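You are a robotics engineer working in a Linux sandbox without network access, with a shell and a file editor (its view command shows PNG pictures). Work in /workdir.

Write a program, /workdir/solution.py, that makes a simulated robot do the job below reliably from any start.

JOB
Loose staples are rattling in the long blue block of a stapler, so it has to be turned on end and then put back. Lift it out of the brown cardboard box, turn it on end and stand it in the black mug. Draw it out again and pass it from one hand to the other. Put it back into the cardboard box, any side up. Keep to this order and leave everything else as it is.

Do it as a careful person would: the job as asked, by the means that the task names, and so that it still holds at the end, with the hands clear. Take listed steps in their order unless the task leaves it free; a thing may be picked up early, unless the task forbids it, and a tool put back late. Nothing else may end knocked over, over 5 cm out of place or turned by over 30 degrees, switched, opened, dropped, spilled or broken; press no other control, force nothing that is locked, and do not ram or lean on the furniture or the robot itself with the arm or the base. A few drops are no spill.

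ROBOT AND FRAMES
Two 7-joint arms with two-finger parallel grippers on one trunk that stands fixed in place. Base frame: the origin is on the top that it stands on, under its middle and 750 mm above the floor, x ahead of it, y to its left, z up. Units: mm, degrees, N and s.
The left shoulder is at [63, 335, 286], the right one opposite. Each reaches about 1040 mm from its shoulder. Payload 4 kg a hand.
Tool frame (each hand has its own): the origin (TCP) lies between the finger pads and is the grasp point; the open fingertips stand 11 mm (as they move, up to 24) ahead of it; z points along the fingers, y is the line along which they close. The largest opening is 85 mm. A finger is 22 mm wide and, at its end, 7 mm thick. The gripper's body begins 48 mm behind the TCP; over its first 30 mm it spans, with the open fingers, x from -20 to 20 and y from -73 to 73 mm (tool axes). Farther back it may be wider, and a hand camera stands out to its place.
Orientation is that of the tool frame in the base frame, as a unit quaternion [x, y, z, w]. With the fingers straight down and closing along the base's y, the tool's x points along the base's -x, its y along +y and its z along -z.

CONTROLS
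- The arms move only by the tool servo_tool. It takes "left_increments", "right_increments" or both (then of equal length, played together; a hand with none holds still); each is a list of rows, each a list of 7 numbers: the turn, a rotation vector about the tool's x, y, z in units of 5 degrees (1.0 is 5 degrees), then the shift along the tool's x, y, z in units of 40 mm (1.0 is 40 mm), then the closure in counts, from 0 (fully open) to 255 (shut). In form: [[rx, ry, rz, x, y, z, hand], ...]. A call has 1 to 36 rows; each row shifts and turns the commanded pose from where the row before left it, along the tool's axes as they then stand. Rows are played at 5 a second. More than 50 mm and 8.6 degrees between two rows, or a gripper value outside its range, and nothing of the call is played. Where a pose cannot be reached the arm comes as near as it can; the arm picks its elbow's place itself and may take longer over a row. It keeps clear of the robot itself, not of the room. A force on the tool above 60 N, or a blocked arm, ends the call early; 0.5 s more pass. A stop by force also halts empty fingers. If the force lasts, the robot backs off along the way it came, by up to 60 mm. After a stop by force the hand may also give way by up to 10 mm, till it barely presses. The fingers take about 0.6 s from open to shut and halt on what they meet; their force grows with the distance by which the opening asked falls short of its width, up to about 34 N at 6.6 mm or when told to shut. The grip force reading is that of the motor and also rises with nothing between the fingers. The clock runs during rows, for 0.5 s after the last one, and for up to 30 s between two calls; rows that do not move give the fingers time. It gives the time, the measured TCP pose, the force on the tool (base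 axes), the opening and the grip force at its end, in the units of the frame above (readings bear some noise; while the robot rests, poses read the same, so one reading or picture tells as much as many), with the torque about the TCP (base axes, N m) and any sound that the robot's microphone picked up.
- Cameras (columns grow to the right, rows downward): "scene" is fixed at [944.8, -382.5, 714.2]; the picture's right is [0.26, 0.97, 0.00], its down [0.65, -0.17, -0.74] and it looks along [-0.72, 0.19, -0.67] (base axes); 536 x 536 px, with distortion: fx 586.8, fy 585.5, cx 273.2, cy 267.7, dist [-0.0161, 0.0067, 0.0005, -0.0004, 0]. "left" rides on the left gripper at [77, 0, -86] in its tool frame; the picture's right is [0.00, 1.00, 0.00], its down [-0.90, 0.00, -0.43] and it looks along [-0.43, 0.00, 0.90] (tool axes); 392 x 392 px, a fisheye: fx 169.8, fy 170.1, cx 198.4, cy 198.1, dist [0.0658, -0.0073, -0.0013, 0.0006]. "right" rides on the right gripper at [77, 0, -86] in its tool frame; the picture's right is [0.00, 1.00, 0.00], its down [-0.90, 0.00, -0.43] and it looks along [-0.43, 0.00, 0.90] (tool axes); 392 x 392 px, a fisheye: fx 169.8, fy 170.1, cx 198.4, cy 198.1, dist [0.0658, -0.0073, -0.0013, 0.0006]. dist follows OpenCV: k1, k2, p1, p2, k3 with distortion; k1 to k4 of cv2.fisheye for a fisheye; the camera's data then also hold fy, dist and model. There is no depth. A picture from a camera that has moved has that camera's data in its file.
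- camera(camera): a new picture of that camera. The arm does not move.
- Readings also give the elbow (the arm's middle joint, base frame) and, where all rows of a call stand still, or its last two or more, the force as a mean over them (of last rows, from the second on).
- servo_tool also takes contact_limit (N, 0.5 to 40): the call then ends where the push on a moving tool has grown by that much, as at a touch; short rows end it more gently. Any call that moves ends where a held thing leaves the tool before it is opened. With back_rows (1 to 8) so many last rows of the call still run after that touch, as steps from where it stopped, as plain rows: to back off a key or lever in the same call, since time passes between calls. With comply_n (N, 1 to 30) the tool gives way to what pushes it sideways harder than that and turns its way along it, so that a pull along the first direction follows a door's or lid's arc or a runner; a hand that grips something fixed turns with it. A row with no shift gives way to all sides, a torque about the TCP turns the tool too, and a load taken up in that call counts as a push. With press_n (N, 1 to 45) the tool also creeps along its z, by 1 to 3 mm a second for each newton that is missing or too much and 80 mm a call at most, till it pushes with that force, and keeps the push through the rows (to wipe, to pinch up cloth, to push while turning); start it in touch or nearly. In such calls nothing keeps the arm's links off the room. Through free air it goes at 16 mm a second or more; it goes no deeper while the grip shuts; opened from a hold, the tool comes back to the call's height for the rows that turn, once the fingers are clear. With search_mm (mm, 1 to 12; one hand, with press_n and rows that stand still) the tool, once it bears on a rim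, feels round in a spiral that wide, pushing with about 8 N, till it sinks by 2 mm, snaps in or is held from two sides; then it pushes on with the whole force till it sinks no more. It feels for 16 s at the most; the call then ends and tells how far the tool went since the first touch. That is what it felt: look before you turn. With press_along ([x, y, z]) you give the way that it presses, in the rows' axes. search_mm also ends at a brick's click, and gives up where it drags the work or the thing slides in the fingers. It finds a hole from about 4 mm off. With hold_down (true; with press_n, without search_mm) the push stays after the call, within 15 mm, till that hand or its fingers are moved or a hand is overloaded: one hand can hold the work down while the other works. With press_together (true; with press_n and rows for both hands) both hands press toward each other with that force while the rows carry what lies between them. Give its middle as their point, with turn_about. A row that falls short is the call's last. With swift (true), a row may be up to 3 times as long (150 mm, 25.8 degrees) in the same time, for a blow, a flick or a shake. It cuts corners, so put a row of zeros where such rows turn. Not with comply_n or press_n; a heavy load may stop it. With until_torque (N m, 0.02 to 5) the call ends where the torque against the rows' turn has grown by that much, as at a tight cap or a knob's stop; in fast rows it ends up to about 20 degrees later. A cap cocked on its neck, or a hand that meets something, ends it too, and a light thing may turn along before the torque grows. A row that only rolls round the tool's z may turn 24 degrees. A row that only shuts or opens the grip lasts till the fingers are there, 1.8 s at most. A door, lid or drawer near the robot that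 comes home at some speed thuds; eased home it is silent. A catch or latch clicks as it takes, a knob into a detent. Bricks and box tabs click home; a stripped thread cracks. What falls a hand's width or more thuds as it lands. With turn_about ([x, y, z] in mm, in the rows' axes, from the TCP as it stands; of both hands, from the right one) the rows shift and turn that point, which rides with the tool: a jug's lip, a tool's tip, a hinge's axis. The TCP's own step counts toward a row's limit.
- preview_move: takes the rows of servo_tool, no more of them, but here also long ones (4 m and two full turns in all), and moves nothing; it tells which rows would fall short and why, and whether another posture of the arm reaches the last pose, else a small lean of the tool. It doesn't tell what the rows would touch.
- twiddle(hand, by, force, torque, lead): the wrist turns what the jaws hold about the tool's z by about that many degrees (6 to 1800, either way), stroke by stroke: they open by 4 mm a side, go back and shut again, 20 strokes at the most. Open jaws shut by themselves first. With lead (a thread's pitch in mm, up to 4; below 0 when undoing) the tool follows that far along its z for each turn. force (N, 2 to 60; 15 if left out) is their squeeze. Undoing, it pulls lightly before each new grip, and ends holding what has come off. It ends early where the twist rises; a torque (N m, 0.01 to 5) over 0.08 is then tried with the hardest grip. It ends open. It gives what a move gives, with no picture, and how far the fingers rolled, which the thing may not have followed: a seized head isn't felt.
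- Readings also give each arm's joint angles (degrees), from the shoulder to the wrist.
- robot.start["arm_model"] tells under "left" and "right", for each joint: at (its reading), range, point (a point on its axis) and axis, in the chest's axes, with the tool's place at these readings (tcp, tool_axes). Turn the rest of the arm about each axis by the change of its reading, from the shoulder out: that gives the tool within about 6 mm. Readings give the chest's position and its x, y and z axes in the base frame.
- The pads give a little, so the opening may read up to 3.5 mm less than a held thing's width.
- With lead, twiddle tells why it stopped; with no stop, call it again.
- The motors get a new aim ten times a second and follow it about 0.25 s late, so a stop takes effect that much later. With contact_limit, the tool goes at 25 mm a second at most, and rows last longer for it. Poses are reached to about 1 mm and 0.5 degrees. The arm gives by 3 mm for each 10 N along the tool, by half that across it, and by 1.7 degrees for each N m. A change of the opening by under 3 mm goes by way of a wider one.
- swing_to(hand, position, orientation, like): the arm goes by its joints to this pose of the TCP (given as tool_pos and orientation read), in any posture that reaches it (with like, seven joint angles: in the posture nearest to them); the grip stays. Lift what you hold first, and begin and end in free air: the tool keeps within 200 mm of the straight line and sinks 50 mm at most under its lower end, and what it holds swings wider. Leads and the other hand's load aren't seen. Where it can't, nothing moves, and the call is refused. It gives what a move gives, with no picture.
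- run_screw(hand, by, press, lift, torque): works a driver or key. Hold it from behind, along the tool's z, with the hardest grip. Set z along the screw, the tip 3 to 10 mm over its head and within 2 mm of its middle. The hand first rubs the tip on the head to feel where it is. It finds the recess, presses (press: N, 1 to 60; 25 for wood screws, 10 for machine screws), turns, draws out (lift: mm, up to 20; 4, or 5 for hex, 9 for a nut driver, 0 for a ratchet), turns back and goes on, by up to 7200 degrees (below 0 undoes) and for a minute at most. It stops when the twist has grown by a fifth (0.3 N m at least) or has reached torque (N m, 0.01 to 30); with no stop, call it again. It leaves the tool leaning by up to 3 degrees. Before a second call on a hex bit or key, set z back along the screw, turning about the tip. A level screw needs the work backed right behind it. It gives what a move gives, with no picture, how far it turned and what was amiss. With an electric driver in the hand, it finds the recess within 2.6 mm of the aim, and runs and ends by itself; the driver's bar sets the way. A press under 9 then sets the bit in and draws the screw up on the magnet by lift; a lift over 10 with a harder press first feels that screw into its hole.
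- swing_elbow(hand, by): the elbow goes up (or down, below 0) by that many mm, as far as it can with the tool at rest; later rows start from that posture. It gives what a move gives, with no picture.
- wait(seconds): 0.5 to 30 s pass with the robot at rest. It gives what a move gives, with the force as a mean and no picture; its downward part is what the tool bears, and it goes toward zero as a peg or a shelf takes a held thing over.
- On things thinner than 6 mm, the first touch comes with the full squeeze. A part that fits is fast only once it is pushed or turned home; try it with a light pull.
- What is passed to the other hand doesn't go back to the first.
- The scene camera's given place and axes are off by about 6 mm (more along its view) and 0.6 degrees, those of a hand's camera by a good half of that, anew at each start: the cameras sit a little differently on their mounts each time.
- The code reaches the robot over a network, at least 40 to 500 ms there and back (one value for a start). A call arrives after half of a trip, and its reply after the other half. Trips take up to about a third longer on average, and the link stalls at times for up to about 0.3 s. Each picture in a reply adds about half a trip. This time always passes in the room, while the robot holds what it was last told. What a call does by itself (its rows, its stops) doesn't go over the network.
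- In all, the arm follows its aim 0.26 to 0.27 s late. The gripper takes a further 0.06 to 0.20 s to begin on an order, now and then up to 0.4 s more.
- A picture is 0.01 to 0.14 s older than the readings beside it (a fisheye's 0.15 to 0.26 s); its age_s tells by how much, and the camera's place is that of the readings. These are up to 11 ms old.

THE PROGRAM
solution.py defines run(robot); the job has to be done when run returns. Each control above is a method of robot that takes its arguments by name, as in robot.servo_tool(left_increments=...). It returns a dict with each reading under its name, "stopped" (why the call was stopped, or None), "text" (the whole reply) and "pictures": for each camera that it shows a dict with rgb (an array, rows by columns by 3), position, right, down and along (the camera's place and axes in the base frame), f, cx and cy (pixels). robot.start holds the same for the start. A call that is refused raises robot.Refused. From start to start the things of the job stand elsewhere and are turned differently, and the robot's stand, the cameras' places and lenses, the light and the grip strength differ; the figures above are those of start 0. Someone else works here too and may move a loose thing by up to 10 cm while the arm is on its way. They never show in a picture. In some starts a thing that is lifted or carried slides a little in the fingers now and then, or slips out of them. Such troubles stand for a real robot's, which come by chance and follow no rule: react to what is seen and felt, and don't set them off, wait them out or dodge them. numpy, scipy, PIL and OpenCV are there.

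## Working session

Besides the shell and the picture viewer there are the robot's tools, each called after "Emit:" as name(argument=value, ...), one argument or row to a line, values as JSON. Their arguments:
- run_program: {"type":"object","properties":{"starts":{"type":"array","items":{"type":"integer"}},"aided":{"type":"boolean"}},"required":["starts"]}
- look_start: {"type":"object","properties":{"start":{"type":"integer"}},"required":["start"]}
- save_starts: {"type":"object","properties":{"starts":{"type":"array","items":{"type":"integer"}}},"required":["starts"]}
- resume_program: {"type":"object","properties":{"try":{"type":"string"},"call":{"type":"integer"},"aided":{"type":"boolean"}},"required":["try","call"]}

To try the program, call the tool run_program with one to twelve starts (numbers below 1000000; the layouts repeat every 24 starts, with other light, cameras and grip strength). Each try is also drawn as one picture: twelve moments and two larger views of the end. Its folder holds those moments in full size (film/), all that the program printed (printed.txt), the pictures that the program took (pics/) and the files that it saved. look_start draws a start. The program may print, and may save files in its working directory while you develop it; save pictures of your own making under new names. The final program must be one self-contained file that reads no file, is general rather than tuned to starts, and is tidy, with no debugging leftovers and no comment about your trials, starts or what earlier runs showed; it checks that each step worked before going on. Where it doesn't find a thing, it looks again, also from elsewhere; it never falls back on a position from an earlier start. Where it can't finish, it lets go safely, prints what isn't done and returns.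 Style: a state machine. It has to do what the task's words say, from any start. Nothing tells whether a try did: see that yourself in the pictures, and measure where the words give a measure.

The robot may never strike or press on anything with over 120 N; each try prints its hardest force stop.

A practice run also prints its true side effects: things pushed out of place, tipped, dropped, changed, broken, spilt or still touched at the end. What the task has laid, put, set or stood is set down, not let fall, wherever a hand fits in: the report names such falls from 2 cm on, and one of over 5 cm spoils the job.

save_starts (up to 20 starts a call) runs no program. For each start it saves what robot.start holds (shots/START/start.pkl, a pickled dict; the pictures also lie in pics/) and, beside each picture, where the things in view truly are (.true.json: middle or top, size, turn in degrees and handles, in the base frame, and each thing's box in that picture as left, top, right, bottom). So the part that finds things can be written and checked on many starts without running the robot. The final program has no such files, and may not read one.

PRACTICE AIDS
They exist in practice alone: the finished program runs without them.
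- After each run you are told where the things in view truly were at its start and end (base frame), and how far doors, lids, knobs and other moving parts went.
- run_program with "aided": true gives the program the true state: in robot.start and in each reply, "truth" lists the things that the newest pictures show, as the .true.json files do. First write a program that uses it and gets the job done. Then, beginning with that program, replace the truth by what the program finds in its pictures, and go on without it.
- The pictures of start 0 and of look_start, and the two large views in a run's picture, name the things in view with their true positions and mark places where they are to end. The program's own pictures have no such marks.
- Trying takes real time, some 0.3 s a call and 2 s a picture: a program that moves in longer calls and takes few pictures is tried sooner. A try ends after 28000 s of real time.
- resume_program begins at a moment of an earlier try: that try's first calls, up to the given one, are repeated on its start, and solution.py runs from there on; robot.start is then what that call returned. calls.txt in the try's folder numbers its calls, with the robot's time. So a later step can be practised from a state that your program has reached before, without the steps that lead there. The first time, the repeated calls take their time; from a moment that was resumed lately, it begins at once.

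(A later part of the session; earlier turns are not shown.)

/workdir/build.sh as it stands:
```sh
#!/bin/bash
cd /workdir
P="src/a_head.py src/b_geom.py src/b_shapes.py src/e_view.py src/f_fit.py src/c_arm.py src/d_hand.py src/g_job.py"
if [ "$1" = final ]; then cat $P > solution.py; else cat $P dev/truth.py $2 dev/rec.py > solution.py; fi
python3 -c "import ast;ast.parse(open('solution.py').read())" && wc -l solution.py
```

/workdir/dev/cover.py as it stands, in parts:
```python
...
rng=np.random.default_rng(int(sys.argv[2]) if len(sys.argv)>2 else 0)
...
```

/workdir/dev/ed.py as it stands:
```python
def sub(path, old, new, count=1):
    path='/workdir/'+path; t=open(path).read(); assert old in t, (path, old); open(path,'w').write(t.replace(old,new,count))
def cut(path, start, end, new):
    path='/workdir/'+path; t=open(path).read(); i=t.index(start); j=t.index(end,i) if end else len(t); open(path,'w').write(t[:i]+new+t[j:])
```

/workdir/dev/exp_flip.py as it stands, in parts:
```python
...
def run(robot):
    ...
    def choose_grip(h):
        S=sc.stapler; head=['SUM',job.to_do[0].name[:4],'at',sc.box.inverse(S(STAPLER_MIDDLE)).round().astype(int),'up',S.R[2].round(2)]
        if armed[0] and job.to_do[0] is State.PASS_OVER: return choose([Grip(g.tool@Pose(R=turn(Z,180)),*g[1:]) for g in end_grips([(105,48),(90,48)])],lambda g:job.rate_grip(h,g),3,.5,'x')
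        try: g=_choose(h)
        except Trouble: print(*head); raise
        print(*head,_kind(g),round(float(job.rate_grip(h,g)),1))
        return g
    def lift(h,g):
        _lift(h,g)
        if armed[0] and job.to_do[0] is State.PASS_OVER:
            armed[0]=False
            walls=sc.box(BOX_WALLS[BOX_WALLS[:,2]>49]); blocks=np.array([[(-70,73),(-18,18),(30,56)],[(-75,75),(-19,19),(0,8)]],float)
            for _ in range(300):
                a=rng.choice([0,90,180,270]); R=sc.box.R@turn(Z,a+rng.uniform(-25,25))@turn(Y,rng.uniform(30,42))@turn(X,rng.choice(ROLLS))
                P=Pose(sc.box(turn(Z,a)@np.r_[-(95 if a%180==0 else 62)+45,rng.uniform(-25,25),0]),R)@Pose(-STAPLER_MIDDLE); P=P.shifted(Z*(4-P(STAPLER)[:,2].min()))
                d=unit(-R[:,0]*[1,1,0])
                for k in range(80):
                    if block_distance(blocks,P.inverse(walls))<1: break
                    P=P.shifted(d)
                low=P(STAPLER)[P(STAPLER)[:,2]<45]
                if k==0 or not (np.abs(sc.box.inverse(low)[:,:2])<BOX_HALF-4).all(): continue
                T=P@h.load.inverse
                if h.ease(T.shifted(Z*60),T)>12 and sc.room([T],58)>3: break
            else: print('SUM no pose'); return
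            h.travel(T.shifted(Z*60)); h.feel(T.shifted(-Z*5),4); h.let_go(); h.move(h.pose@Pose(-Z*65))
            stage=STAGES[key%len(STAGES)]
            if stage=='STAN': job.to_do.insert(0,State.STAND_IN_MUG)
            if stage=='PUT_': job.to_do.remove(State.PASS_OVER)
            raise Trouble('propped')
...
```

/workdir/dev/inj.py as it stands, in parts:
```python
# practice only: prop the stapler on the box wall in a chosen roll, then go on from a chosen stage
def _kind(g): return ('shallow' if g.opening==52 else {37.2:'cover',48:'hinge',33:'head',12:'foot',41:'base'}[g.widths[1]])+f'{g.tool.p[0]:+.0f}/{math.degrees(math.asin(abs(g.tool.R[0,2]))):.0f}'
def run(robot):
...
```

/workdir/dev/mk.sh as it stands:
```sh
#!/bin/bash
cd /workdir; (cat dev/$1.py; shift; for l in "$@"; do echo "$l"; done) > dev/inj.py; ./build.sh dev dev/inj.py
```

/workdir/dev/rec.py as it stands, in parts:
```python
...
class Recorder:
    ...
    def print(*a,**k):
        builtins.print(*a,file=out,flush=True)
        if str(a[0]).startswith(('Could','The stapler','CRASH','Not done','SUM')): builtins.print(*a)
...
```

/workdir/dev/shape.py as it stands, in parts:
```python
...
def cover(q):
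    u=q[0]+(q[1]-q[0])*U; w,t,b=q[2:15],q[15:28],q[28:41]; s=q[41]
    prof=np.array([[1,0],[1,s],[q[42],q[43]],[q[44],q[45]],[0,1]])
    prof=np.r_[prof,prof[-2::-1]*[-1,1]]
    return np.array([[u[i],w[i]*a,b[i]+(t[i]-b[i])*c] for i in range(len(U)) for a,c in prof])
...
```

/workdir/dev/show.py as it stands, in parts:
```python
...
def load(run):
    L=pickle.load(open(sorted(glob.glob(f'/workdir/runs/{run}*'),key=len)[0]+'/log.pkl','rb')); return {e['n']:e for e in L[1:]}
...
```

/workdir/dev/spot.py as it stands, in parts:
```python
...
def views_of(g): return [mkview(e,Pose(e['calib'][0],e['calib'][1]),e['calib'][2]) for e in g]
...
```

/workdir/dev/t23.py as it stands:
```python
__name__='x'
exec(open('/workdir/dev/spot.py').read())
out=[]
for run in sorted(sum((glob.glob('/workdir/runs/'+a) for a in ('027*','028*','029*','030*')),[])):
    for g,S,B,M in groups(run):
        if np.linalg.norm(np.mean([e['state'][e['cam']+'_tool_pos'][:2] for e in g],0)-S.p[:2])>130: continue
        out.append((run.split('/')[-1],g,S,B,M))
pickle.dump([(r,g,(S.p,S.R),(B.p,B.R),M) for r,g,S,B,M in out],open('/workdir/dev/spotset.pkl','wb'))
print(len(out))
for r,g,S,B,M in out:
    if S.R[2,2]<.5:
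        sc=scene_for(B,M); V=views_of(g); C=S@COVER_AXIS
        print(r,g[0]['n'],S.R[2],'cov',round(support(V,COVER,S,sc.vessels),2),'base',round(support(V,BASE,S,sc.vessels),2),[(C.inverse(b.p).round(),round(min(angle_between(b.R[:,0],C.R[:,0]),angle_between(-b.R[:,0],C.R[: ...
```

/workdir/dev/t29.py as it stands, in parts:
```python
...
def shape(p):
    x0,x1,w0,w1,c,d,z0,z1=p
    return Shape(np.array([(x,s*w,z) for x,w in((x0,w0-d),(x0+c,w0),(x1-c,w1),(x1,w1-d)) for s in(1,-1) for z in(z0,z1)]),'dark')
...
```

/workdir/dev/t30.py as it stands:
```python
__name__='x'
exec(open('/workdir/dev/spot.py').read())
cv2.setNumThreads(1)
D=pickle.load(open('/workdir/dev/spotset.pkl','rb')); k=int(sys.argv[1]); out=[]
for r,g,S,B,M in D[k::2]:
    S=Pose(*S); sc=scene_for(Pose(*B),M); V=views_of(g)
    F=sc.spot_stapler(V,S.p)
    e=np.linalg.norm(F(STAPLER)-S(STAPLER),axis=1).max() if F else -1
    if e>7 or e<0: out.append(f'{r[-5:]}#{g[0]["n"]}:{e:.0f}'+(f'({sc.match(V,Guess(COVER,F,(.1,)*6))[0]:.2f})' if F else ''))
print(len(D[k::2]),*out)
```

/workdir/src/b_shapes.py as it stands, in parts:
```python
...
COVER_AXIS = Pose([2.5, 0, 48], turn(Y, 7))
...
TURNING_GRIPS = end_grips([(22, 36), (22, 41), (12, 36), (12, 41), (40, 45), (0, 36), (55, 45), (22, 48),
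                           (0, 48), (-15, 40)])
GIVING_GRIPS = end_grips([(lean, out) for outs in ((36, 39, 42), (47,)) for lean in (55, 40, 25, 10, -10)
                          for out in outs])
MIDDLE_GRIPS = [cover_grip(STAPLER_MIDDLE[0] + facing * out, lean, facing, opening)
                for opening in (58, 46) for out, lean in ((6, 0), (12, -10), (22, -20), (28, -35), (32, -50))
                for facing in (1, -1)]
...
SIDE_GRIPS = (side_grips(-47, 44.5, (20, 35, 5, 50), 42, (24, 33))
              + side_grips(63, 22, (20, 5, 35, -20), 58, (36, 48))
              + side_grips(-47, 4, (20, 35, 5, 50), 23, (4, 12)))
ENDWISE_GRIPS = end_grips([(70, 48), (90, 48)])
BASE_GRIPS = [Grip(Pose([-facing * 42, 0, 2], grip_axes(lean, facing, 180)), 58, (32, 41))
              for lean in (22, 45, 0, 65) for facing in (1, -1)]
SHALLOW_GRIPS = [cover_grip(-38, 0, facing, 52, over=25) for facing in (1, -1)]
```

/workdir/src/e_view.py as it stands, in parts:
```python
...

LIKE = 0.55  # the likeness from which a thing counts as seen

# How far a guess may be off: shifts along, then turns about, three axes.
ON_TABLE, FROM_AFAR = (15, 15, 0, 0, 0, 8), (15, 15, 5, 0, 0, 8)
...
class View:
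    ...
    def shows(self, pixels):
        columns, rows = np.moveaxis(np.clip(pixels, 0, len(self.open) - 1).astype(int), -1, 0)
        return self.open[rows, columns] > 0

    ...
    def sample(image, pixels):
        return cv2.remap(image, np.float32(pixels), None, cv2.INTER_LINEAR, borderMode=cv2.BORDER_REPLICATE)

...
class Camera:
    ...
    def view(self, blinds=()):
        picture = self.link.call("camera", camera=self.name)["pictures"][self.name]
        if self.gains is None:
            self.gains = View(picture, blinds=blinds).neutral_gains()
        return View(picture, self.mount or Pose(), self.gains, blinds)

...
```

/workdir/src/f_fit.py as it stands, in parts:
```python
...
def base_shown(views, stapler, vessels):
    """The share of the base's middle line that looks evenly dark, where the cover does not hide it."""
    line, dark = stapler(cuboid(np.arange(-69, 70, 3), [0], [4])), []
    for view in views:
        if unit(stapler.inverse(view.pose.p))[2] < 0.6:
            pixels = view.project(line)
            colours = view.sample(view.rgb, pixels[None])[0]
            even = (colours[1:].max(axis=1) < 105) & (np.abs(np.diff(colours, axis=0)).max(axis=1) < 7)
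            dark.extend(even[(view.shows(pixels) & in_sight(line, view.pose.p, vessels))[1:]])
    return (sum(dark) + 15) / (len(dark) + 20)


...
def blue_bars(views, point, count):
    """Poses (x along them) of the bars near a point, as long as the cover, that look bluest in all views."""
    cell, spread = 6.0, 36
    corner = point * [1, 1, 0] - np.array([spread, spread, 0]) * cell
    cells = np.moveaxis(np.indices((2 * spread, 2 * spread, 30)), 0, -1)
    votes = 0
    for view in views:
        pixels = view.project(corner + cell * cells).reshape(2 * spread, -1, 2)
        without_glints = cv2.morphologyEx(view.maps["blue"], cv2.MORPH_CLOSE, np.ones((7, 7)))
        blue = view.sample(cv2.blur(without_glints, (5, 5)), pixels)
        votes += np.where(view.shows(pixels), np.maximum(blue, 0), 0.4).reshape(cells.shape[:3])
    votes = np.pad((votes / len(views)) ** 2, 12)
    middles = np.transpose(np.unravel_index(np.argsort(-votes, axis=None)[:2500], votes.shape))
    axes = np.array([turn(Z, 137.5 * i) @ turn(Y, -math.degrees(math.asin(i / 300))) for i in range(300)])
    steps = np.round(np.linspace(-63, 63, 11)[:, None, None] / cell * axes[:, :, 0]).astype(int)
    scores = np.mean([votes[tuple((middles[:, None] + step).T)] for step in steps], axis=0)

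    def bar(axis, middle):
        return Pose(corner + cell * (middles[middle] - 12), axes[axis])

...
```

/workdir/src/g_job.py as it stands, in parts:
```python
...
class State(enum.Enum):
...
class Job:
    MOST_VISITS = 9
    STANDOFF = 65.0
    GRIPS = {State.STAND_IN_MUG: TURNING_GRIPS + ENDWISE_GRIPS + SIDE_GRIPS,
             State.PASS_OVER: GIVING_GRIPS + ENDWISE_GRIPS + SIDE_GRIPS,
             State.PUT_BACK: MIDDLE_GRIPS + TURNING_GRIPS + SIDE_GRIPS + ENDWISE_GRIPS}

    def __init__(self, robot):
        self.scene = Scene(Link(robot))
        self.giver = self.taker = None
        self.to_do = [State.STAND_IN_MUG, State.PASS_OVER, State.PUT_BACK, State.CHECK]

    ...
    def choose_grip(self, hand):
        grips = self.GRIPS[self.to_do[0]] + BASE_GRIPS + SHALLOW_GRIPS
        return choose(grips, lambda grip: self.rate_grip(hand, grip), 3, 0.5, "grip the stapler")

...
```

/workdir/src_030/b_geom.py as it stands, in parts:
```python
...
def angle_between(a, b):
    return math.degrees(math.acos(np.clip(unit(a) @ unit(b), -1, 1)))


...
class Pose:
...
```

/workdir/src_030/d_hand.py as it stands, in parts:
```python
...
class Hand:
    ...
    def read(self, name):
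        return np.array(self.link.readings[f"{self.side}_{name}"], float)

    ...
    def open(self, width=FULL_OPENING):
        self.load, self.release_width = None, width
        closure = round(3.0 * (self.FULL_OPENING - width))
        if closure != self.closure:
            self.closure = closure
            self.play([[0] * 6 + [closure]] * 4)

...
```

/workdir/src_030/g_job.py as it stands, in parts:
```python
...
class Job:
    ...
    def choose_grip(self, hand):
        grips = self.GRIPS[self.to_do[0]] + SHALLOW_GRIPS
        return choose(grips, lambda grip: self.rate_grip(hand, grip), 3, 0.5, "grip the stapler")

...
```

```bash
cd /workdir && cat > /tmp/e.py <<'EOF'
exec(open('/workdir/dev/ed.py').read())
sub('src/f_fit.py','''        votes += np.where(view.shows(pixels), np.maximum(blue, 0), 0.4).reshape(cells.shape[:3])
''','''        maybe_base = view.sample(cv2.dilate(view.rgb.max(axis=2), np.ones((5, 5))), pixels) < EVENLY_DARK
        votes += np.maximum(blue * view.shows(pixels), 0.4 * (maybe_base | ~view.shows(pixels)))
''')
sub('src/f_fit.py','''    votes = np.pad((votes / len(views)) ** 2, 12)''','''    votes = np.pad((votes.reshape(cells.shape[:3]) / len(views)) ** 2, 12)''')
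sub('src/f_fit.py','''max(axis=1) < 105) & (np.abs(np.diff(colours, axis=0)).max(axis=1) < 7)''','''max(axis=1) < 105) & (np.abs(np.diff(colours, axis=0)).max(axis=1) < 7)''')
sub('src/e_view.py','''LIKE = 0.55''','''EVENLY_DARK = 90
LIKE = 0.55''')
EOF
python3 /tmp/e.py; sed -i "s/('027\*','028\*','029\*','030\*')/('027*','028*','029*','030*','033*')/" dev/t23.py; sed -i '/^for r,g,S,B,M in out:/,$d' dev/t23.py; python3 dev/t23.py; cat > dev/t31.py <<'EOF'
__name__='x'
exec(open('/workdir/dev/spot.py').read())
D=pickle.load(open('/workdir/dev/spotset.pkl','rb'))
for EVENLY_DARK in (0,75,90,105):
  o=[]
  for r,g,S,B,M in D:
    S=Pose(*S)
    if S.R[2,2]<-.5:
        V=views_of(g); C=S@COVER_AXIS
        o+=[f'{np.linalg.norm(C.p-b.p):.0f}/{min(angle_between(b.R[:,0],C.R[:,0]),angle_between(-b.R[:,0],C.R[:,0])):.0f}' for b in blue_bars(V,S.p,1)] or ['-']
  print(EVENLY_DARK,*o)
EOF
python3 dev/t31.py
```

```text
66
0 184/79 16/2 183/79 22/2 190/89 188/85 41/12 180/87 180/87 31/3 180/87 185/88 26/1 187/84 9/5 15/7 46/47 56/62 31/15 13/7 40/40 56/62 31/15
75 9/2 16/2 10/7 21/9 10/7 9/3 18/7 11/7 14/7 23/7 180/87 9/1 34/19 9/1 9/5 10/7 70/44 56/62 31/15 13/7 72/37 56/62 31/15
90 10/7 16/2 9/2 21/9 10/7 14/7 23/7 11/7 14/7 33/7 11/8 11/8 34/19 9/1 9/5 15/7 70/44 56/62 31/15 61/7 60/26 55/62 39/7
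105 10/7 16/2 9/2 21/9 9/2 14/7 23/7 13/7 8/7 33/7 8/7 9/1 34/19 9/1 9/5 15/7 13/15 56/47 31/15 18/3 60/26 56/62 13/3
```

```bash
cd /workdir && cat > /tmp/e.py <<'EOF'
exec(open('/workdir/dev/ed.py').read())
sub('src/e_view.py','''EVENLY_DARK = 90
LIKE = 0.55  # the likeness from which a thing counts as seen
''','''LIKE = 0.55  # the likeness from which a thing counts as seen
DARK = 105  # the brightness that the stapler's base stays under
''')
sub('src/f_fit.py','EVENLY_DARK','DARK')
sub('src/f_fit.py','max(axis=1) < 105)','max(axis=1) < DARK)')
EOF
python3 /tmp/e.py; export OMP_NUM_THREADS=1 OPENBLAS_NUM_THREADS=1; time (python3 dev/t30.py 0 & python3 dev/t30.py 1; wait)
```

```text
33 art11#45:15(0.84) art11#69:15(0.81) art18#180:-1 tart3#74:-1 tart3#132:-1
33 t1028#64:9(0.70) tart2#73:8(0.96) art11#51:9(0.92) art11#75:8(0.90) art16#118:10(0.66) art18#216:-1 tart9#45:8(0.75) tart3#62:8(0.68) tart3#80:-1
real	2m53.559s
user	4m58.306s
sys	0m15.449s
```

```bash
cd /workdir && cat dev/cover.py
```

```text
exec(open('/workdir/dev/lib.py').read())
rng=np.random.default_rng(int(sys.argv[2]) if len(sys.argv)>2 else 0)
class R_: 
    Refused=KeyError
def job_for(s):
    r=R_(); r.start=shot(s); j=Job(r); sc=j.scene
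    sc.box=true_box(r.start['truth']); sc.mug=Pose(true_mug(r.start['truth']))
    j.taker,j.giver=sc.hands
    return j
def put(h,pose,ang=None):
    L=h.link.readings; L[h.side+'_tool_pos']=pose.p; L[h.side+'_orientation']=Rotation.from_matrix(pose.R).as_quat()
    L[h.side+'_joint angles']=wrap(h.arm.joints([pose],np.zeros(7))[4,0]) if ang is None else ang
def go(h,*goals):
    room,path=h.route(*h.overpass(goals[0]),*goals); a=h.arm.ease(path,h.read('joint angles'))[1]; put(h,goals[-1],a)
xs=np.linspace(-74,74,38)
DENSE=np.vstack([cuboid(xs,(-19,0,19),(0,8))]+[cuboid([x],(-h,0,h),(l,c-3)) for x in xs[3:-1] for h,l,c in [[np.interp(x,COVER_STATIONS[:,0],COVER_STATIONS[:,k]) for k in (1,2,3)]]]+[cuboid([x],(-9,9),[np.interp(x,COVER_STATIONS[:,0],COVER_STATIONS[:,3])]) for x in xs[3:-1]])
def settle(box,xy,hd,roll,end,pitch):
    R=turn(Z,hd)@turn(Y,end*pitch)@turn(X,roll); P=(DENSE-[end*75,0,20])@R.T; P+=np.r_[xy,4-P[:,2].min()]
    out=(abs(P[:,:2])>BOX_HALF-3).any(1); ok=not (out&(P[:,2]<50)).any()
    S=Pose(P[0]-R@DENSE[0],R); return ok,S
def sample(kind,box,mug):
    while 1:
        xy=rng.uniform(-1,1,2)*(BOX_HALF-3); hd=rng.uniform(0,360); end=1 if rng.random()<.75 else -1
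        roll={'A':0,'B':0,'C':rng.choice([-90,90]),'D':rng.choice([-90,90])+rng.normal()*8,'E':0,'R':rng.choice([-1,1])*rng.uniform(25,65)}.get(kind,0)
        if kind in 'AC':
            ok,S=settle(box,xy,hd,roll,1,0)
            if ok: return box@S
        elif kind=='E':
            ok,S=settle(box,xy,hd,0,1,88)
            if ok: return box@S
        elif kind in 'BDR':
            for p in range(0,55,2):
                ok,S=settle(box,xy,hd,roll,end,p)
                if ok: break
            if ok and p>10 and (abs(S(STAPLER_MIDDLE)[:2])<BOX_HALF).all(): return box@S
        else:
            roll=0 if kind=='G' else rng.choice([-90,90])
            t=rng.random(); c=box.p*t+mug.p*(1-t)+np.r_[rng.normal(size=2)*60,0]
            S=Pose(c,turn(Z,hd)@turn(X,roll))@Pose(-STAPLER_MIDDLE); P=S(DENSE); S=S.shifted(-Z*P[:,2].min())
            if not (abs(box.inverse(P)[:,:2])<BOX_HALF).all(1).any() and np.linalg.norm((P-mug.p)[:,:2],axis=1).min()>40: return S
class Stop(Exception): pass
def kind_of(g): return ('shallow' if g.opening==52 else {37.2:'cover',48:'hinge',33:'head',12:'foot'}[g.widths[1]])+('N' if g.tool.p[0]<-20 else 'H' if g.tool.p[0]>33 else 'M')
def planned(f,h):
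    def stop(*a,**k): raise Stop
    h.travel=h.move=stop
    try: f(h)
    except Stop: return True
    except OutOfReach: return False
def trial(j,S,stage):
    sc=j.scene; j.to_do=[State.STAND_IN_MUG,State.PASS_OVER,State.PUT_BACK][stage:]; h=j.worker; h.load=None
    for x in sc.hands: put(x,x.home)
    go(h,h.above(sc.box.p,200,30)); sc.stapler=S
    try: g=j.choose_grip(h)
    except OutOfReach: return 'NONE'
    go(h,j.approach(S@g.tool)[0],S@g.tool); h.load=g.tool.inverse; h.release_width=g.opening; go(h,h.raised(h.pose))
    if stage<2 and planned(j.lower_into_mug,h): return kind_of(g)
    if planned(j.lay_in_box,h): return kind_of(g)+('' if stage==2 else '>box')
    if planned(j.lower_into_mug,h): return kind_of(g)+'>mug'
    return 'STUCK'+kind_of(g)
if __name__=='__main__':
    J=[job_for(s) for s in range(24)]; bad=[]
    for kind in sys.argv[1]:
        for stage in (0,2):
            c=collections.Counter()
            for i in range(24):
                j=J[i%24]; S=sample(kind,j.scene.box,j.scene.mug); r=trial(j,S,stage); c[r]+=1
                if r[:4] in('NONE','STUC'): bad.append((kind,stage,i%24,S.p,S.R,r))
            print(kind,stage,dict(c.most_common()),flush=True)
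    pickle.dump(bad,open(f'/tmp/bad{sys.argv[1]}.pkl','wb'))
```

```bash
cd /workdir && python3 - <<'EOF'
t=open('dev/cover.py').read()
t=t.replace("'E':0,","'E':0,'U':180+rng.normal()*15,'V':180,").replace("kind in 'BDR'","kind in 'BDRU'").replace("kind in 'AC'","kind in 'ACV'").replace("12:'foot'}","12:'foot',41:'base'}")
open('dev/cover.py','w').write(t)
EOF
export OMP_NUM_THREADS=1 OPENBLAS_NUM_THREADS=1; (python3 dev/cover.py U & python3 dev/cover.py V; wait)
```

```text
V 0 {'baseN': 13, 'baseH': 7, 'NONE': 4}
U 0 {'footN': 7, 'baseN': 5, 'headN': 4, 'coverN': 4, 'coverH': 2, 'hingeH': 2}
U 2 {'footN': 5, 'baseH>mug': 5, 'baseN>mug': 4, 'headN': 3, 'footN>mug': 2, 'headN>mug': 2, 'coverH>mug': 1, 'coverN>mug': 1, 'coverN': 1}
V 2 {'baseN>mug': 12, 'baseH>mug': 7, 'NONE': 5}
```

```bash
cd /workdir && cat > /tmp/e.py <<'EOF'
exec(open('/workdir/dev/ed.py').read())
cut('src/g_job.py','''    GRIPS = {State''','''

    def __init__(self, robot)''','''    GRIPS = {State.STAND_IN_MUG: TURNING_GRIPS + ENDWISE_GRIPS + BASE_GRIPS + SIDE_GRIPS,
             State.PASS_OVER: GIVING_GRIPS + ENDWISE_GRIPS + SIDE_GRIPS + BASE_GRIPS,
             State.PUT_BACK: MIDDLE_GRIPS + TURNING_GRIPS + SIDE_GRIPS + ENDWISE_GRIPS + BASE_GRIPS}''')
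sub('src/g_job.py','''self.GRIPS[self.to_do[0]] + BASE_GRIPS + SHALLOW_GRIPS''','''self.GRIPS[self.to_do[0]] + SHALLOW_GRIPS''')
EOF
python3 /tmp/e.py; sed -i 's/rng.uniform(30,42)/rng.uniform(24,36)/' dev/exp_flip.py; dev/mk.sh exp_flip "SEED=5" "ROLLS=(180,)" "STAGES=('STAN','STAN','PASS','PUT_')" "Job.GRIPS={k:BASE_GRIPS+v for k,v in Job.GRIPS.items()}"
```

```text
1482 solution.py
```

Emit:
run_program(
  starts=[0,5,8,12],
  aided=true,
)

```text
start 0: the program ran to its end; ended at 209 s after 79 calls; force stops 0; side effects: none; picture: runs/034_start0/film.png
truly, at the start (base frame, mm): stapler middle [460.0, -80.0, 20.0], turned 90.0 degrees; mug middle [455.0, -413.0, 48.0], turned -146.0 degrees; packing box middle [460.0, -80.0, 25.0], turned 90.0 degrees; stapler arm middle [460.0, -78.0, 45.0], turned to -0.0 degrees (shut 0.0, open 9.0); wooden stick middle [388.0, 171.0, 70.0], turned 158.0 degrees; fruit bread pack middle [369.0, 177.0, 30.0], turned -135.0 degrees; rubber stamp middle [270.0, 20.0, 39.0], turned 100.0 degrees; cracker pack middle [522.0, 245.0, 27.0], turned 165.0 degrees; wafer pack middle [448.0, 230.0, 20.0], turned 155.0 degrees; ink pad middle [250.0, -90.0, 8.0], turned 90.0 degrees; wooden bowl middle [440.0, 248.0, 31.0], turned 90.0 degrees; index card middle [310.0, -230.0, 1.0], turned 178.0 degrees; plain sheet middle [537.0, 317.0, 58.0]
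truly, at the end (base frame, mm): stapler middle [460.0, -81.0, 20.0], turned 90.0 degrees; mug middle [455.0, -413.0, 48.0], turned -146.0 degrees; packing box middle [460.0, -80.0, 25.0], turned 90.0 degrees; plain sheet middle [537.0, 317.0, 58.0]; drink sachet middle [459.0, 336.0, 48.0], turned 89.0 degrees; drink sachet middle [461.0, 336.0, 31.0], turned 92.0 degrees; drink sachet middle [462.0, 338.0, 23.0], turned 89.0 degrees; drink sachet middle [463.0, 336.0, 14.0], turned 86.0 degrees; cracker pack middle [522.0, 245.0, 27.0], turned 165.0 degrees; cake pack middle [361.0, 297.0, 31.0], turned 150.0 degrees; wooden bowl middle [440.0, 248.0, 31.0], turned 90.0 degrees; pressed-flat bag blank middle [528.0, 451.0, 4.0]; wafer pack middle [448.0, 230.0, 20.0], turned 155.0 degrees; wooden stick middle [388.0, 171.0, 70.0], turned 158.0 degrees; printed sheet middle [524.0, 498.0, 3.0]; printed sheet middle [531.0, 506.0, 0.0]
truly, parts that move: stapler arm turns from 0 (shut) to 9 (open) degrees: -0 at the start, -0 to -0 on the way, -0 at the end
SUM STAN at [ 3  0 32] up [-0. -0.  1.] cover-36/22 5.0
SUM no pose
SUM 79 calls 209 s {'ez': 527, 'S': 6.1} (18, 'survey/find_mug')

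start 5: the program ran to its end; ended at 188 s after 77 calls; force stops 0; side effects: none; picture: runs/034_start5/film.png
truly, at the start (base frame, mm): stapler middle [460.0, -30.0, 20.0], turned 90.0 degrees; mug middle [599.0, -239.0, 48.0], turned -180.0 degrees; packing box middle [460.0, -30.0, 25.0], turned 90.0 degrees; wooden stick middle [388.0, 221.0, 70.0], turned 158.0 degrees; index card middle [310.0, -180.0, 1.0], turned 178.0 degrees; stapler arm middle [460.0, -28.0, 45.0], turned to -0.0 degrees (shut 0.0, open 9.0); rubber stamp middle [270.0, 70.0, 39.0], turned 100.0 degrees; fruit bread pack middle [369.0, 227.0, 30.0], turned -135.0 degrees; ink pad middle [250.0, -40.0, 8.0], turned 90.0 degrees; wafer pack middle [448.0, 280.0, 20.0], turned 155.0 degrees; wooden bowl middle [440.0, 298.0, 31.0], turned 90.0 degrees
truly, at the end (base frame, mm): stapler middle [460.0, -30.0, 20.0], turned 91.0 degrees; mug middle [599.0, -239.0, 48.0], turned -180.0 degrees; packing box middle [460.0, -30.0, 25.0], turned 90.0 degrees; plain sheet middle [537.0, 367.0, 58.0]; drink sachet middle [459.0, 386.0, 48.0], turned 89.0 degrees; drink sachet middle [461.0, 386.0, 31.0], turned 92.0 degrees; drink sachet middle [462.0, 388.0, 23.0], turned 89.0 degrees; cracker pack middle [522.0, 295.0, 27.0], turned 165.0 degrees; wooden stick middle [388.0, 221.0, 70.0], turned 158.0 degrees; drink sachet middle [463.0, 386.0, 14.0], turned 86.0 degrees; wooden bowl middle [440.0, 298.0, 31.0], turned 90.0 degrees; wafer pack middle [448.0, 280.0, 20.0], turned 155.0 degrees; cake pack middle [361.0, 347.0, 31.0], turned 150.0 degrees; fruit bread pack middle [369.0, 227.0, 30.0], turned -135.0 degrees; tub lid middle [220.0, 418.0, 74.0],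 turned 83.0 degrees; pressed-flat bag blank middle [426.0, 608.0, 15.0]
truly, parts that move: stapler arm turns from 0 (shut) to 9 (open) degrees: -0 at the start, -0 to 0.2 on the way, -0 at the end
SUM STAN at [ 4  0 31] up [ 0. -0.  1.] cover-36/22 7.6
SUM no pose
SUM 77 calls 188 s {'ez': 502, 'S': 3.3} (24, 'survey/find_box')

start 8: the program ran to its end; ended at 182 s after 75 calls; force stops 0; side effects: none; picture: runs/034_start8/film.png
truly, at the start (base frame, mm): stapler middle [460.0, -30.0, 20.0], turned 90.0 degrees; mug middle [473.0, -204.0, 48.0], turned 100.0 degrees; packing box middle [460.0, -30.0, 25.0], turned 90.0 degrees; wooden stick middle [388.0, 221.0, 70.0], turned 158.0 degrees; stapler arm middle [460.0, -28.0, 45.0], turned to -0.0 degrees (shut 0.0, open 9.0); rubber stamp middle [270.0, 70.0, 39.0], turned 100.0 degrees; fruit bread pack middle [369.0, 227.0, 30.0], turned -135.0 degrees; ink pad middle [250.0, -40.0, 8.0], turned 90.0 degrees; index card middle [310.0, -180.0, 1.0], turned 178.0 degrees; wafer pack middle [448.0, 280.0, 20.0], turned 155.0 degrees; wooden bowl middle [440.0, 298.0, 31.0], turned 90.0 degrees; cake pack middle [361.0, 347.0, 31.0], turned 150.0 degrees; cracker pack middle [522.0, 295.0, 27.0], turned 165.0 degrees; drink sachet middle [459.0, 386.0, 48.0], turned 89.0 degrees; plain sheet middle [537.0, 367.0, 58.0]; drink sachet middle [461.0, 386.0, 31.0], turned 92.0 degrees
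truly, at the end (base frame, mm): stapler middle [459.0, -30.0, 20.0], turned 90.0 degrees; mug middle [473.0, -204.0, 48.0], turned 99.0 degrees; packing box middle [460.0, -30.0, 25.0], turned 90.0 degrees; plain sheet middle [537.0, 367.0, 58.0]; drink sachet middle [459.0, 386.0, 48.0], turned 89.0 degrees; drink sachet middle [461.0, 386.0, 31.0], turned 92.0 degrees; drink sachet middle [462.0, 388.0, 23.0], turned 89.0 degrees; cracker pack middle [522.0, 295.0, 27.0], turned 165.0 degrees; drink sachet middle [463.0, 386.0, 14.0], turned 86.0 degrees; wooden stick middle [388.0, 221.0, 70.0], turned 158.0 degrees; wooden bowl middle [440.0, 298.0, 31.0], turned 90.0 degrees; wafer pack middle [448.0, 280.0, 20.0], turned 155.0 degrees; cake pack middle [361.0, 347.0, 31.0], turned 150.0 degrees; fruit bread pack middle [369.0, 227.0, 30.0], turned -135.0 degrees; tub lid middle [220.0, 418.0, 74.0], turned 83.0 degrees; pressed-flat bag blank middle [426.0, 608.0, 15.0]
truly, parts that move: stapler arm turns from 0 (shut) to 9 (open) degrees: -0 at the start, -0 to -0 on the way, -0 at the end
SUM STAN at [ 4  0 31] up [-0.  0.  1.] cover-36/22 5.1
SUM no pose
SUM 75 calls 182 s {'ez': 541, 'S': 4.8} (20, 'pick_up')

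start 12: the program ran to its end; ended at 335 s after 138 calls; force stops 0; side effects: none; picture: runs/034_start12/film.png
truly, at the start (base frame, mm): stapler middle [460.0, -30.0, 20.0], turned 90.0 degrees; mug middle [458.0, -187.0, 48.0], turned -176.0 degrees; packing box middle [460.0, -30.0, 25.0], turned 90.0 degrees; wooden stick middle [388.0, 221.0, 70.0], turned 158.0 degrees; stapler arm middle [460.0, -28.0, 45.0], turned to -0.0 degrees (shut 0.0, open 9.0); index card middle [310.0, -180.0, 1.0], turned 178.0 degrees; rubber stamp middle [270.0, 70.0, 39.0], turned 100.0 degrees; fruit bread pack middle [369.0, 227.0, 30.0], turned -135.0 degrees; wafer pack middle [448.0, 280.0, 20.0], turned 155.0 degrees; ink pad middle [250.0, -40.0, 8.0], turned 90.0 degrees; wooden bowl middle [440.0, 298.0, 31.0], turned 90.0 degrees; cake pack middle [361.0, 347.0, 31.0], turned 150.0 degrees; cracker pack middle [522.0, 295.0, 27.0], turned 165.0 degrees
truly, at the end (base frame, mm): stapler middle [462.0, -28.0, 20.0], turned 90.0 degrees; mug middle [458.0, -187.0, 48.0], turned -175.0 degrees; packing box middle [460.0, -30.0, 25.0], turned 90.0 degrees; plain sheet middle [537.0, 367.0, 58.0]; drink sachet middle [459.0, 386.0, 48.0], turned 89.0 degrees; drink sachet middle [461.0, 386.0, 31.0], turned 92.0 degrees; drink sachet middle [462.0, 388.0, 23.0], turned 89.0 degrees; cracker pack middle [522.0, 295.0, 27.0], turned 165.0 degrees; wooden stick middle [388.0, 221.0, 70.0], turned 158.0 degrees; drink sachet middle [463.0, 386.0, 14.0], turned 86.0 degrees; wooden bowl middle [440.0, 298.0, 31.0], turned 90.0 degrees; wafer pack middle [448.0, 280.0, 20.0], turned 155.0 degrees; cake pack middle [361.0, 347.0, 31.0],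 turned 150.0 degrees; fruit bread pack middle [369.0, 227.0, 30.0], turned -135.0 degrees; tub lid middle [220.0, 418.0, 74.0], turned 83.0 degrees; pressed-flat bag blank middle [426.0, 608.0, 15.0]
truly, parts that move: stapler arm turns from 0 (shut) to 9 (open) degrees: -0 at the start, -0 to 0.1 on the way, -0 at the end
SUM STAN at [ 3  0 30] up [0. 0. 1.] cover-36/22 5.4
Could not take up the stapler: the stapler slipped out of the right hand.
Could not take up the stapler: the stapler slipped out of the right hand.
SUM no pose
Could not draw it out and pass it to the other hand: the stapler is not to be seen in the right hand.
SUM 138 calls 334 s {'ez': 524, 'S': 142.0} (22, 'pick_up')
```

```bash
cd /workdir && f(){ sed 's/ J=.*ez=[0-9]*//; s/ dM.*//' | cut -c1-150; }; awk '/stand_in_mug\/track_stapler/{c=1} c' runs/034_start12/log.txt | f | grep -v 'see .* recover\|^ *$\|^      d[BM]' | awk '/ser r/&&/op=8[45]/{next} {if($0!=l)print; l=$0}' | sed -n '1,62p'
```

```text
  #39 see right stand_in_mug/track_stapler
      S* [ 488. -207.   82.] [-0.  0. -1.] [-0.51  0.86  0.01] arm [-0.0] dS [ 0.1 -0.2 -3.3  0.2 -0.4  0.1]
  #40 102 ser r n=36 p=[471 -178 209] F=[0.1 -0.1 0.3] op=58.3 
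  #41 103 ser r n=4 p=[475 -184 192] F=[0.1 -0.6 0.2] op=58.3 
  #42 see right pick_up/track_stapler
      S* [ 488. -207.   82.] [-0.  0. -1.] [-0.51  0.86  0.01] arm [-0.0] dS [-0.4 -0.5 -0.9 -2.   1.1 -0. ]
  #43 108 ser r n=17 p=[462 -164 130] F=[0.1 -0.5 -0.3] op=58.3 
  #44 110 ser r n=5 p=[462 -164 130] F=[-0.8 -0.3 -0.4] op=35.6 
  #45 112 ser r n=10 p=[462 -165 168] F=[0.8 0.1 -3.1] op=35.3 
  #46 see right pick_up/track_load
      S* [ 490. -204.  105.] [-0.08  0.11 -0.99] [-0.58  0.8   0.14] arm [-0.0] dS [ 5.2  2.9  7.1  2.8 -1.4 -0.4] grip [-56.   0.  57.] 96
  #47 116 ser r n=4 p=[464 -166 261] F=[0.4 -0.1 -0.5] op=0.0 STOP: the held thing left the tool
Could not take up the stapler: the stapler slipped out of the right hand.
      S* [ 482. -208.   82.] [-0.11  0.06 -0.99] [-0.25  0.96  0.09] arm [-0.0]
  #68 162 ser r n=4 p=[365 -175 200] F=[-0.7 0.6 -0.4] op=57.9 
  #69 168 ser r n=27 p=[482 -187 194] F=[-0.9 -0.3 -0.1] op=57.9 
  #70 see right pick_up/track_stapler
      S* [ 482. -208.   82.] [-0.11  0.06 -0.99] [-0.25  0.96  0.09] arm [-0.0] dS [ 1.8  4.2  2.7  3.6 -0.4 -0.3]
  #71 172 ser r n=17 p=[473 -160 134] F=[-0.9 0.4 -0.1] op=57.9 
  #72 174 ser r n=5 p=[473 -161 133] F=[0.8 0.6 0.9] op=36.0 
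  #73 177 ser r n=10 p=[474 -160 170] F=[-0.1 -0.4 -0.6] op=0.0 STOP: the held thing left the tool
Could not take up the stapler: the stapler slipped out of the right hand.
  #74 180 ser r n=9 p=[473 -161 207] F=[-0.2 0.6 0.1] op=0.0 
      S* [ 496. -200.   79.] [-0.19  0.14 -0.97] [-0.78  0.58  0.24] arm [-0.0]
  #94 225 ser r n=4 p=[377 -173 201] F=[0.0 -1.1 0.0] op=58.0 
  #95 230 ser r n=22 p=[493 -198 191] F=[1.4 0.3 -0.5] op=58.0 
  #96 see right pick_up/track_stapler
      S* [ 496. -200.   79.] [-0.19  0.14 -0.97] [-0.78  0.58  0.24] arm [-0.0] dS [ 2.7  1.3  4.2  0.1  0.3 -0.2]
  #97 234 ser r n=17 p=[462 -178 136] F=[-0.5 0.8 0.1] op=58.0 
  #98 236 ser r n=5 p=[461 -177 136] F=[0.8 0.4 -0.7] op=35.4 
  #99 239 ser r n=10 p=[462 -178 174] F=[0.5 0.2 -1.7] op=35.4 
  #100 see right pick_up/track_load
      S* [ 495. -202.  117.] [-0.18  0.16 -0.97] [-0.78  0.58  0.24] arm [-0.0] dS [ 2.2  0.9  5.3 -0.   1.   0.8] grip [-45.  -1.  54.] 105
  #101 242 ser r n=4 p=[460 -177 251] F=[0.1 0.8 -2.6] op=35.4 
  #102 see right pick_up/track_load
SUM no pose
      S* [ 494. -201.  194.] [-0.18  0.16 -0.97] [-0.78  0.58  0.24] arm [-0.0] dS [ 2.9  2.2  6.1 -0.   1.   0.9] grip [-46.   0.  54.] 105
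  #103 248 ser r n=14 p=[460 -22 220] F=[0.0 0.0 -2.8] op=35.4 
  #104 see right pass_over/track_load
Could not draw it out and pass it to the other hand: the stapler is not to be seen in the right hand.
      S* [461. -63. 161.] [ 0.01  0.27 -0.96] [-0.    0.96  0.27] arm [-0.0] dS [ -67.1  -27.3 -122.2  -51.6    2.4   13.4] grip [-46.   0.  56.] 102
  #105 252 ser r n=8 p=[461 -22 252] F=[0.4 0.1 -2.2] op=35.4 
  #106 256 ser r n=16 p=[413 -140 240] F=[-0.2 -0.1 -2.7] op=35.4 
      S* [ 471. -165.  207.] [ 0.19 -0.07 -0.98] [-0.9   0.38 -0.21] arm [-0.0] grip [-46.  -0.  55.] 102
  #108 259 ser r n=12 p=[460 -31 234] F=[0.2 -0.5 -2.3] op=35.4 
      S* [510.   6. 198.] [ 0.13  0.1  -0.99] [-0.79 -0.59 -0.16] arm [-0.0] grip [-45.  -0.  56.] 99
  #110 263 ser r n=12 p=[341 -45 235] F=[-0.4 -0.7 -2.4] op=35.4 
      S* [333.  17. 196.] [-0.02  0.1  -0.99] [ 0.12 -0.99 -0.1 ] arm [-0.0] grip [-45.  -0.  58.] 96
      S* [333.  17. 196.] [-0.02  0.1  -0.99] [ 0.12 -0.99 -0.1 ] arm [-0.0] dS [ 9.2  0.8 12.3 -0.2 -5.7  0.4] grip [-45.  -0.  58.] 96
  #113 272 ser r n=32 p=[460 -25 220] F=[-1.1 -0.2 -2.1] op=35.4 
  #114 see right pass_over/track_load
      S* [461. -68. 159.] [ 0.01  0.3  -0.95] [-0.01  0.95  0.3 ] arm [-0.0] dS [-0.1  1.  -0.4  0.1  5.7  0.3] grip [-46.  -0.  59.] 93
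  #115 276 ser l n=4 p=[499 364 320] F=[-1.4 0.3 0.1] op=58.5 
  #116 282 ser l n=26 p=[457 124 189] F=[0.1 -0.2 -0.5] op=58.5 
  #117 283 ser l n=4 p=[458 42 172] F=[-0.9 0.0 0.2] op=58.5 
  #118 see right pass_over/track_load
      S* [460. -68. 159.] [ 0.01  0.31 -0.95] [-0.    0.95  0.31] arm [-0.0] dS [-3.   1.2 -1.3 -0.   7.1  0.2] grip [-45.  -0.  59.] 92
  #119 289 ser l n=17 p=[460 -23 159] F=[-0.3 -0.5 -0.6] op=58.5 
  #120 291 ser l n=5 p=[460 -22 159] F=[-0.8 0.3 -0.3] op=35.1 
  #121 293 ser r n=4 p=[460 -25 220] F=[0.2 -0.3 0.7] op=58.2 
  #122 294 ser r n=4 p=[459 -55 305] F=[-0.1 0.6 -0.2] op=58.2 
  #123 299 ser r n=18 p=[502 -364 320] F=[-0.2 0.5 -0.2] op=58.2 
```

```bash
cd /workdir && sed -i 's/rng.uniform(24,36)/rng.uniform(34,43)/; s/(105,48),(90,48)/(90,48),(100,48)/' dev/exp_flip.py; dev/mk.sh exp_flip "SEED=1" "ROLLS=(180,)" "STAGES=('STAN','PUT_','PASS')" "Job.GRIPS={k:BASE_GRIPS+v for k,v in Job.GRIPS.items()}"
```

```text
1482 solution.py
```

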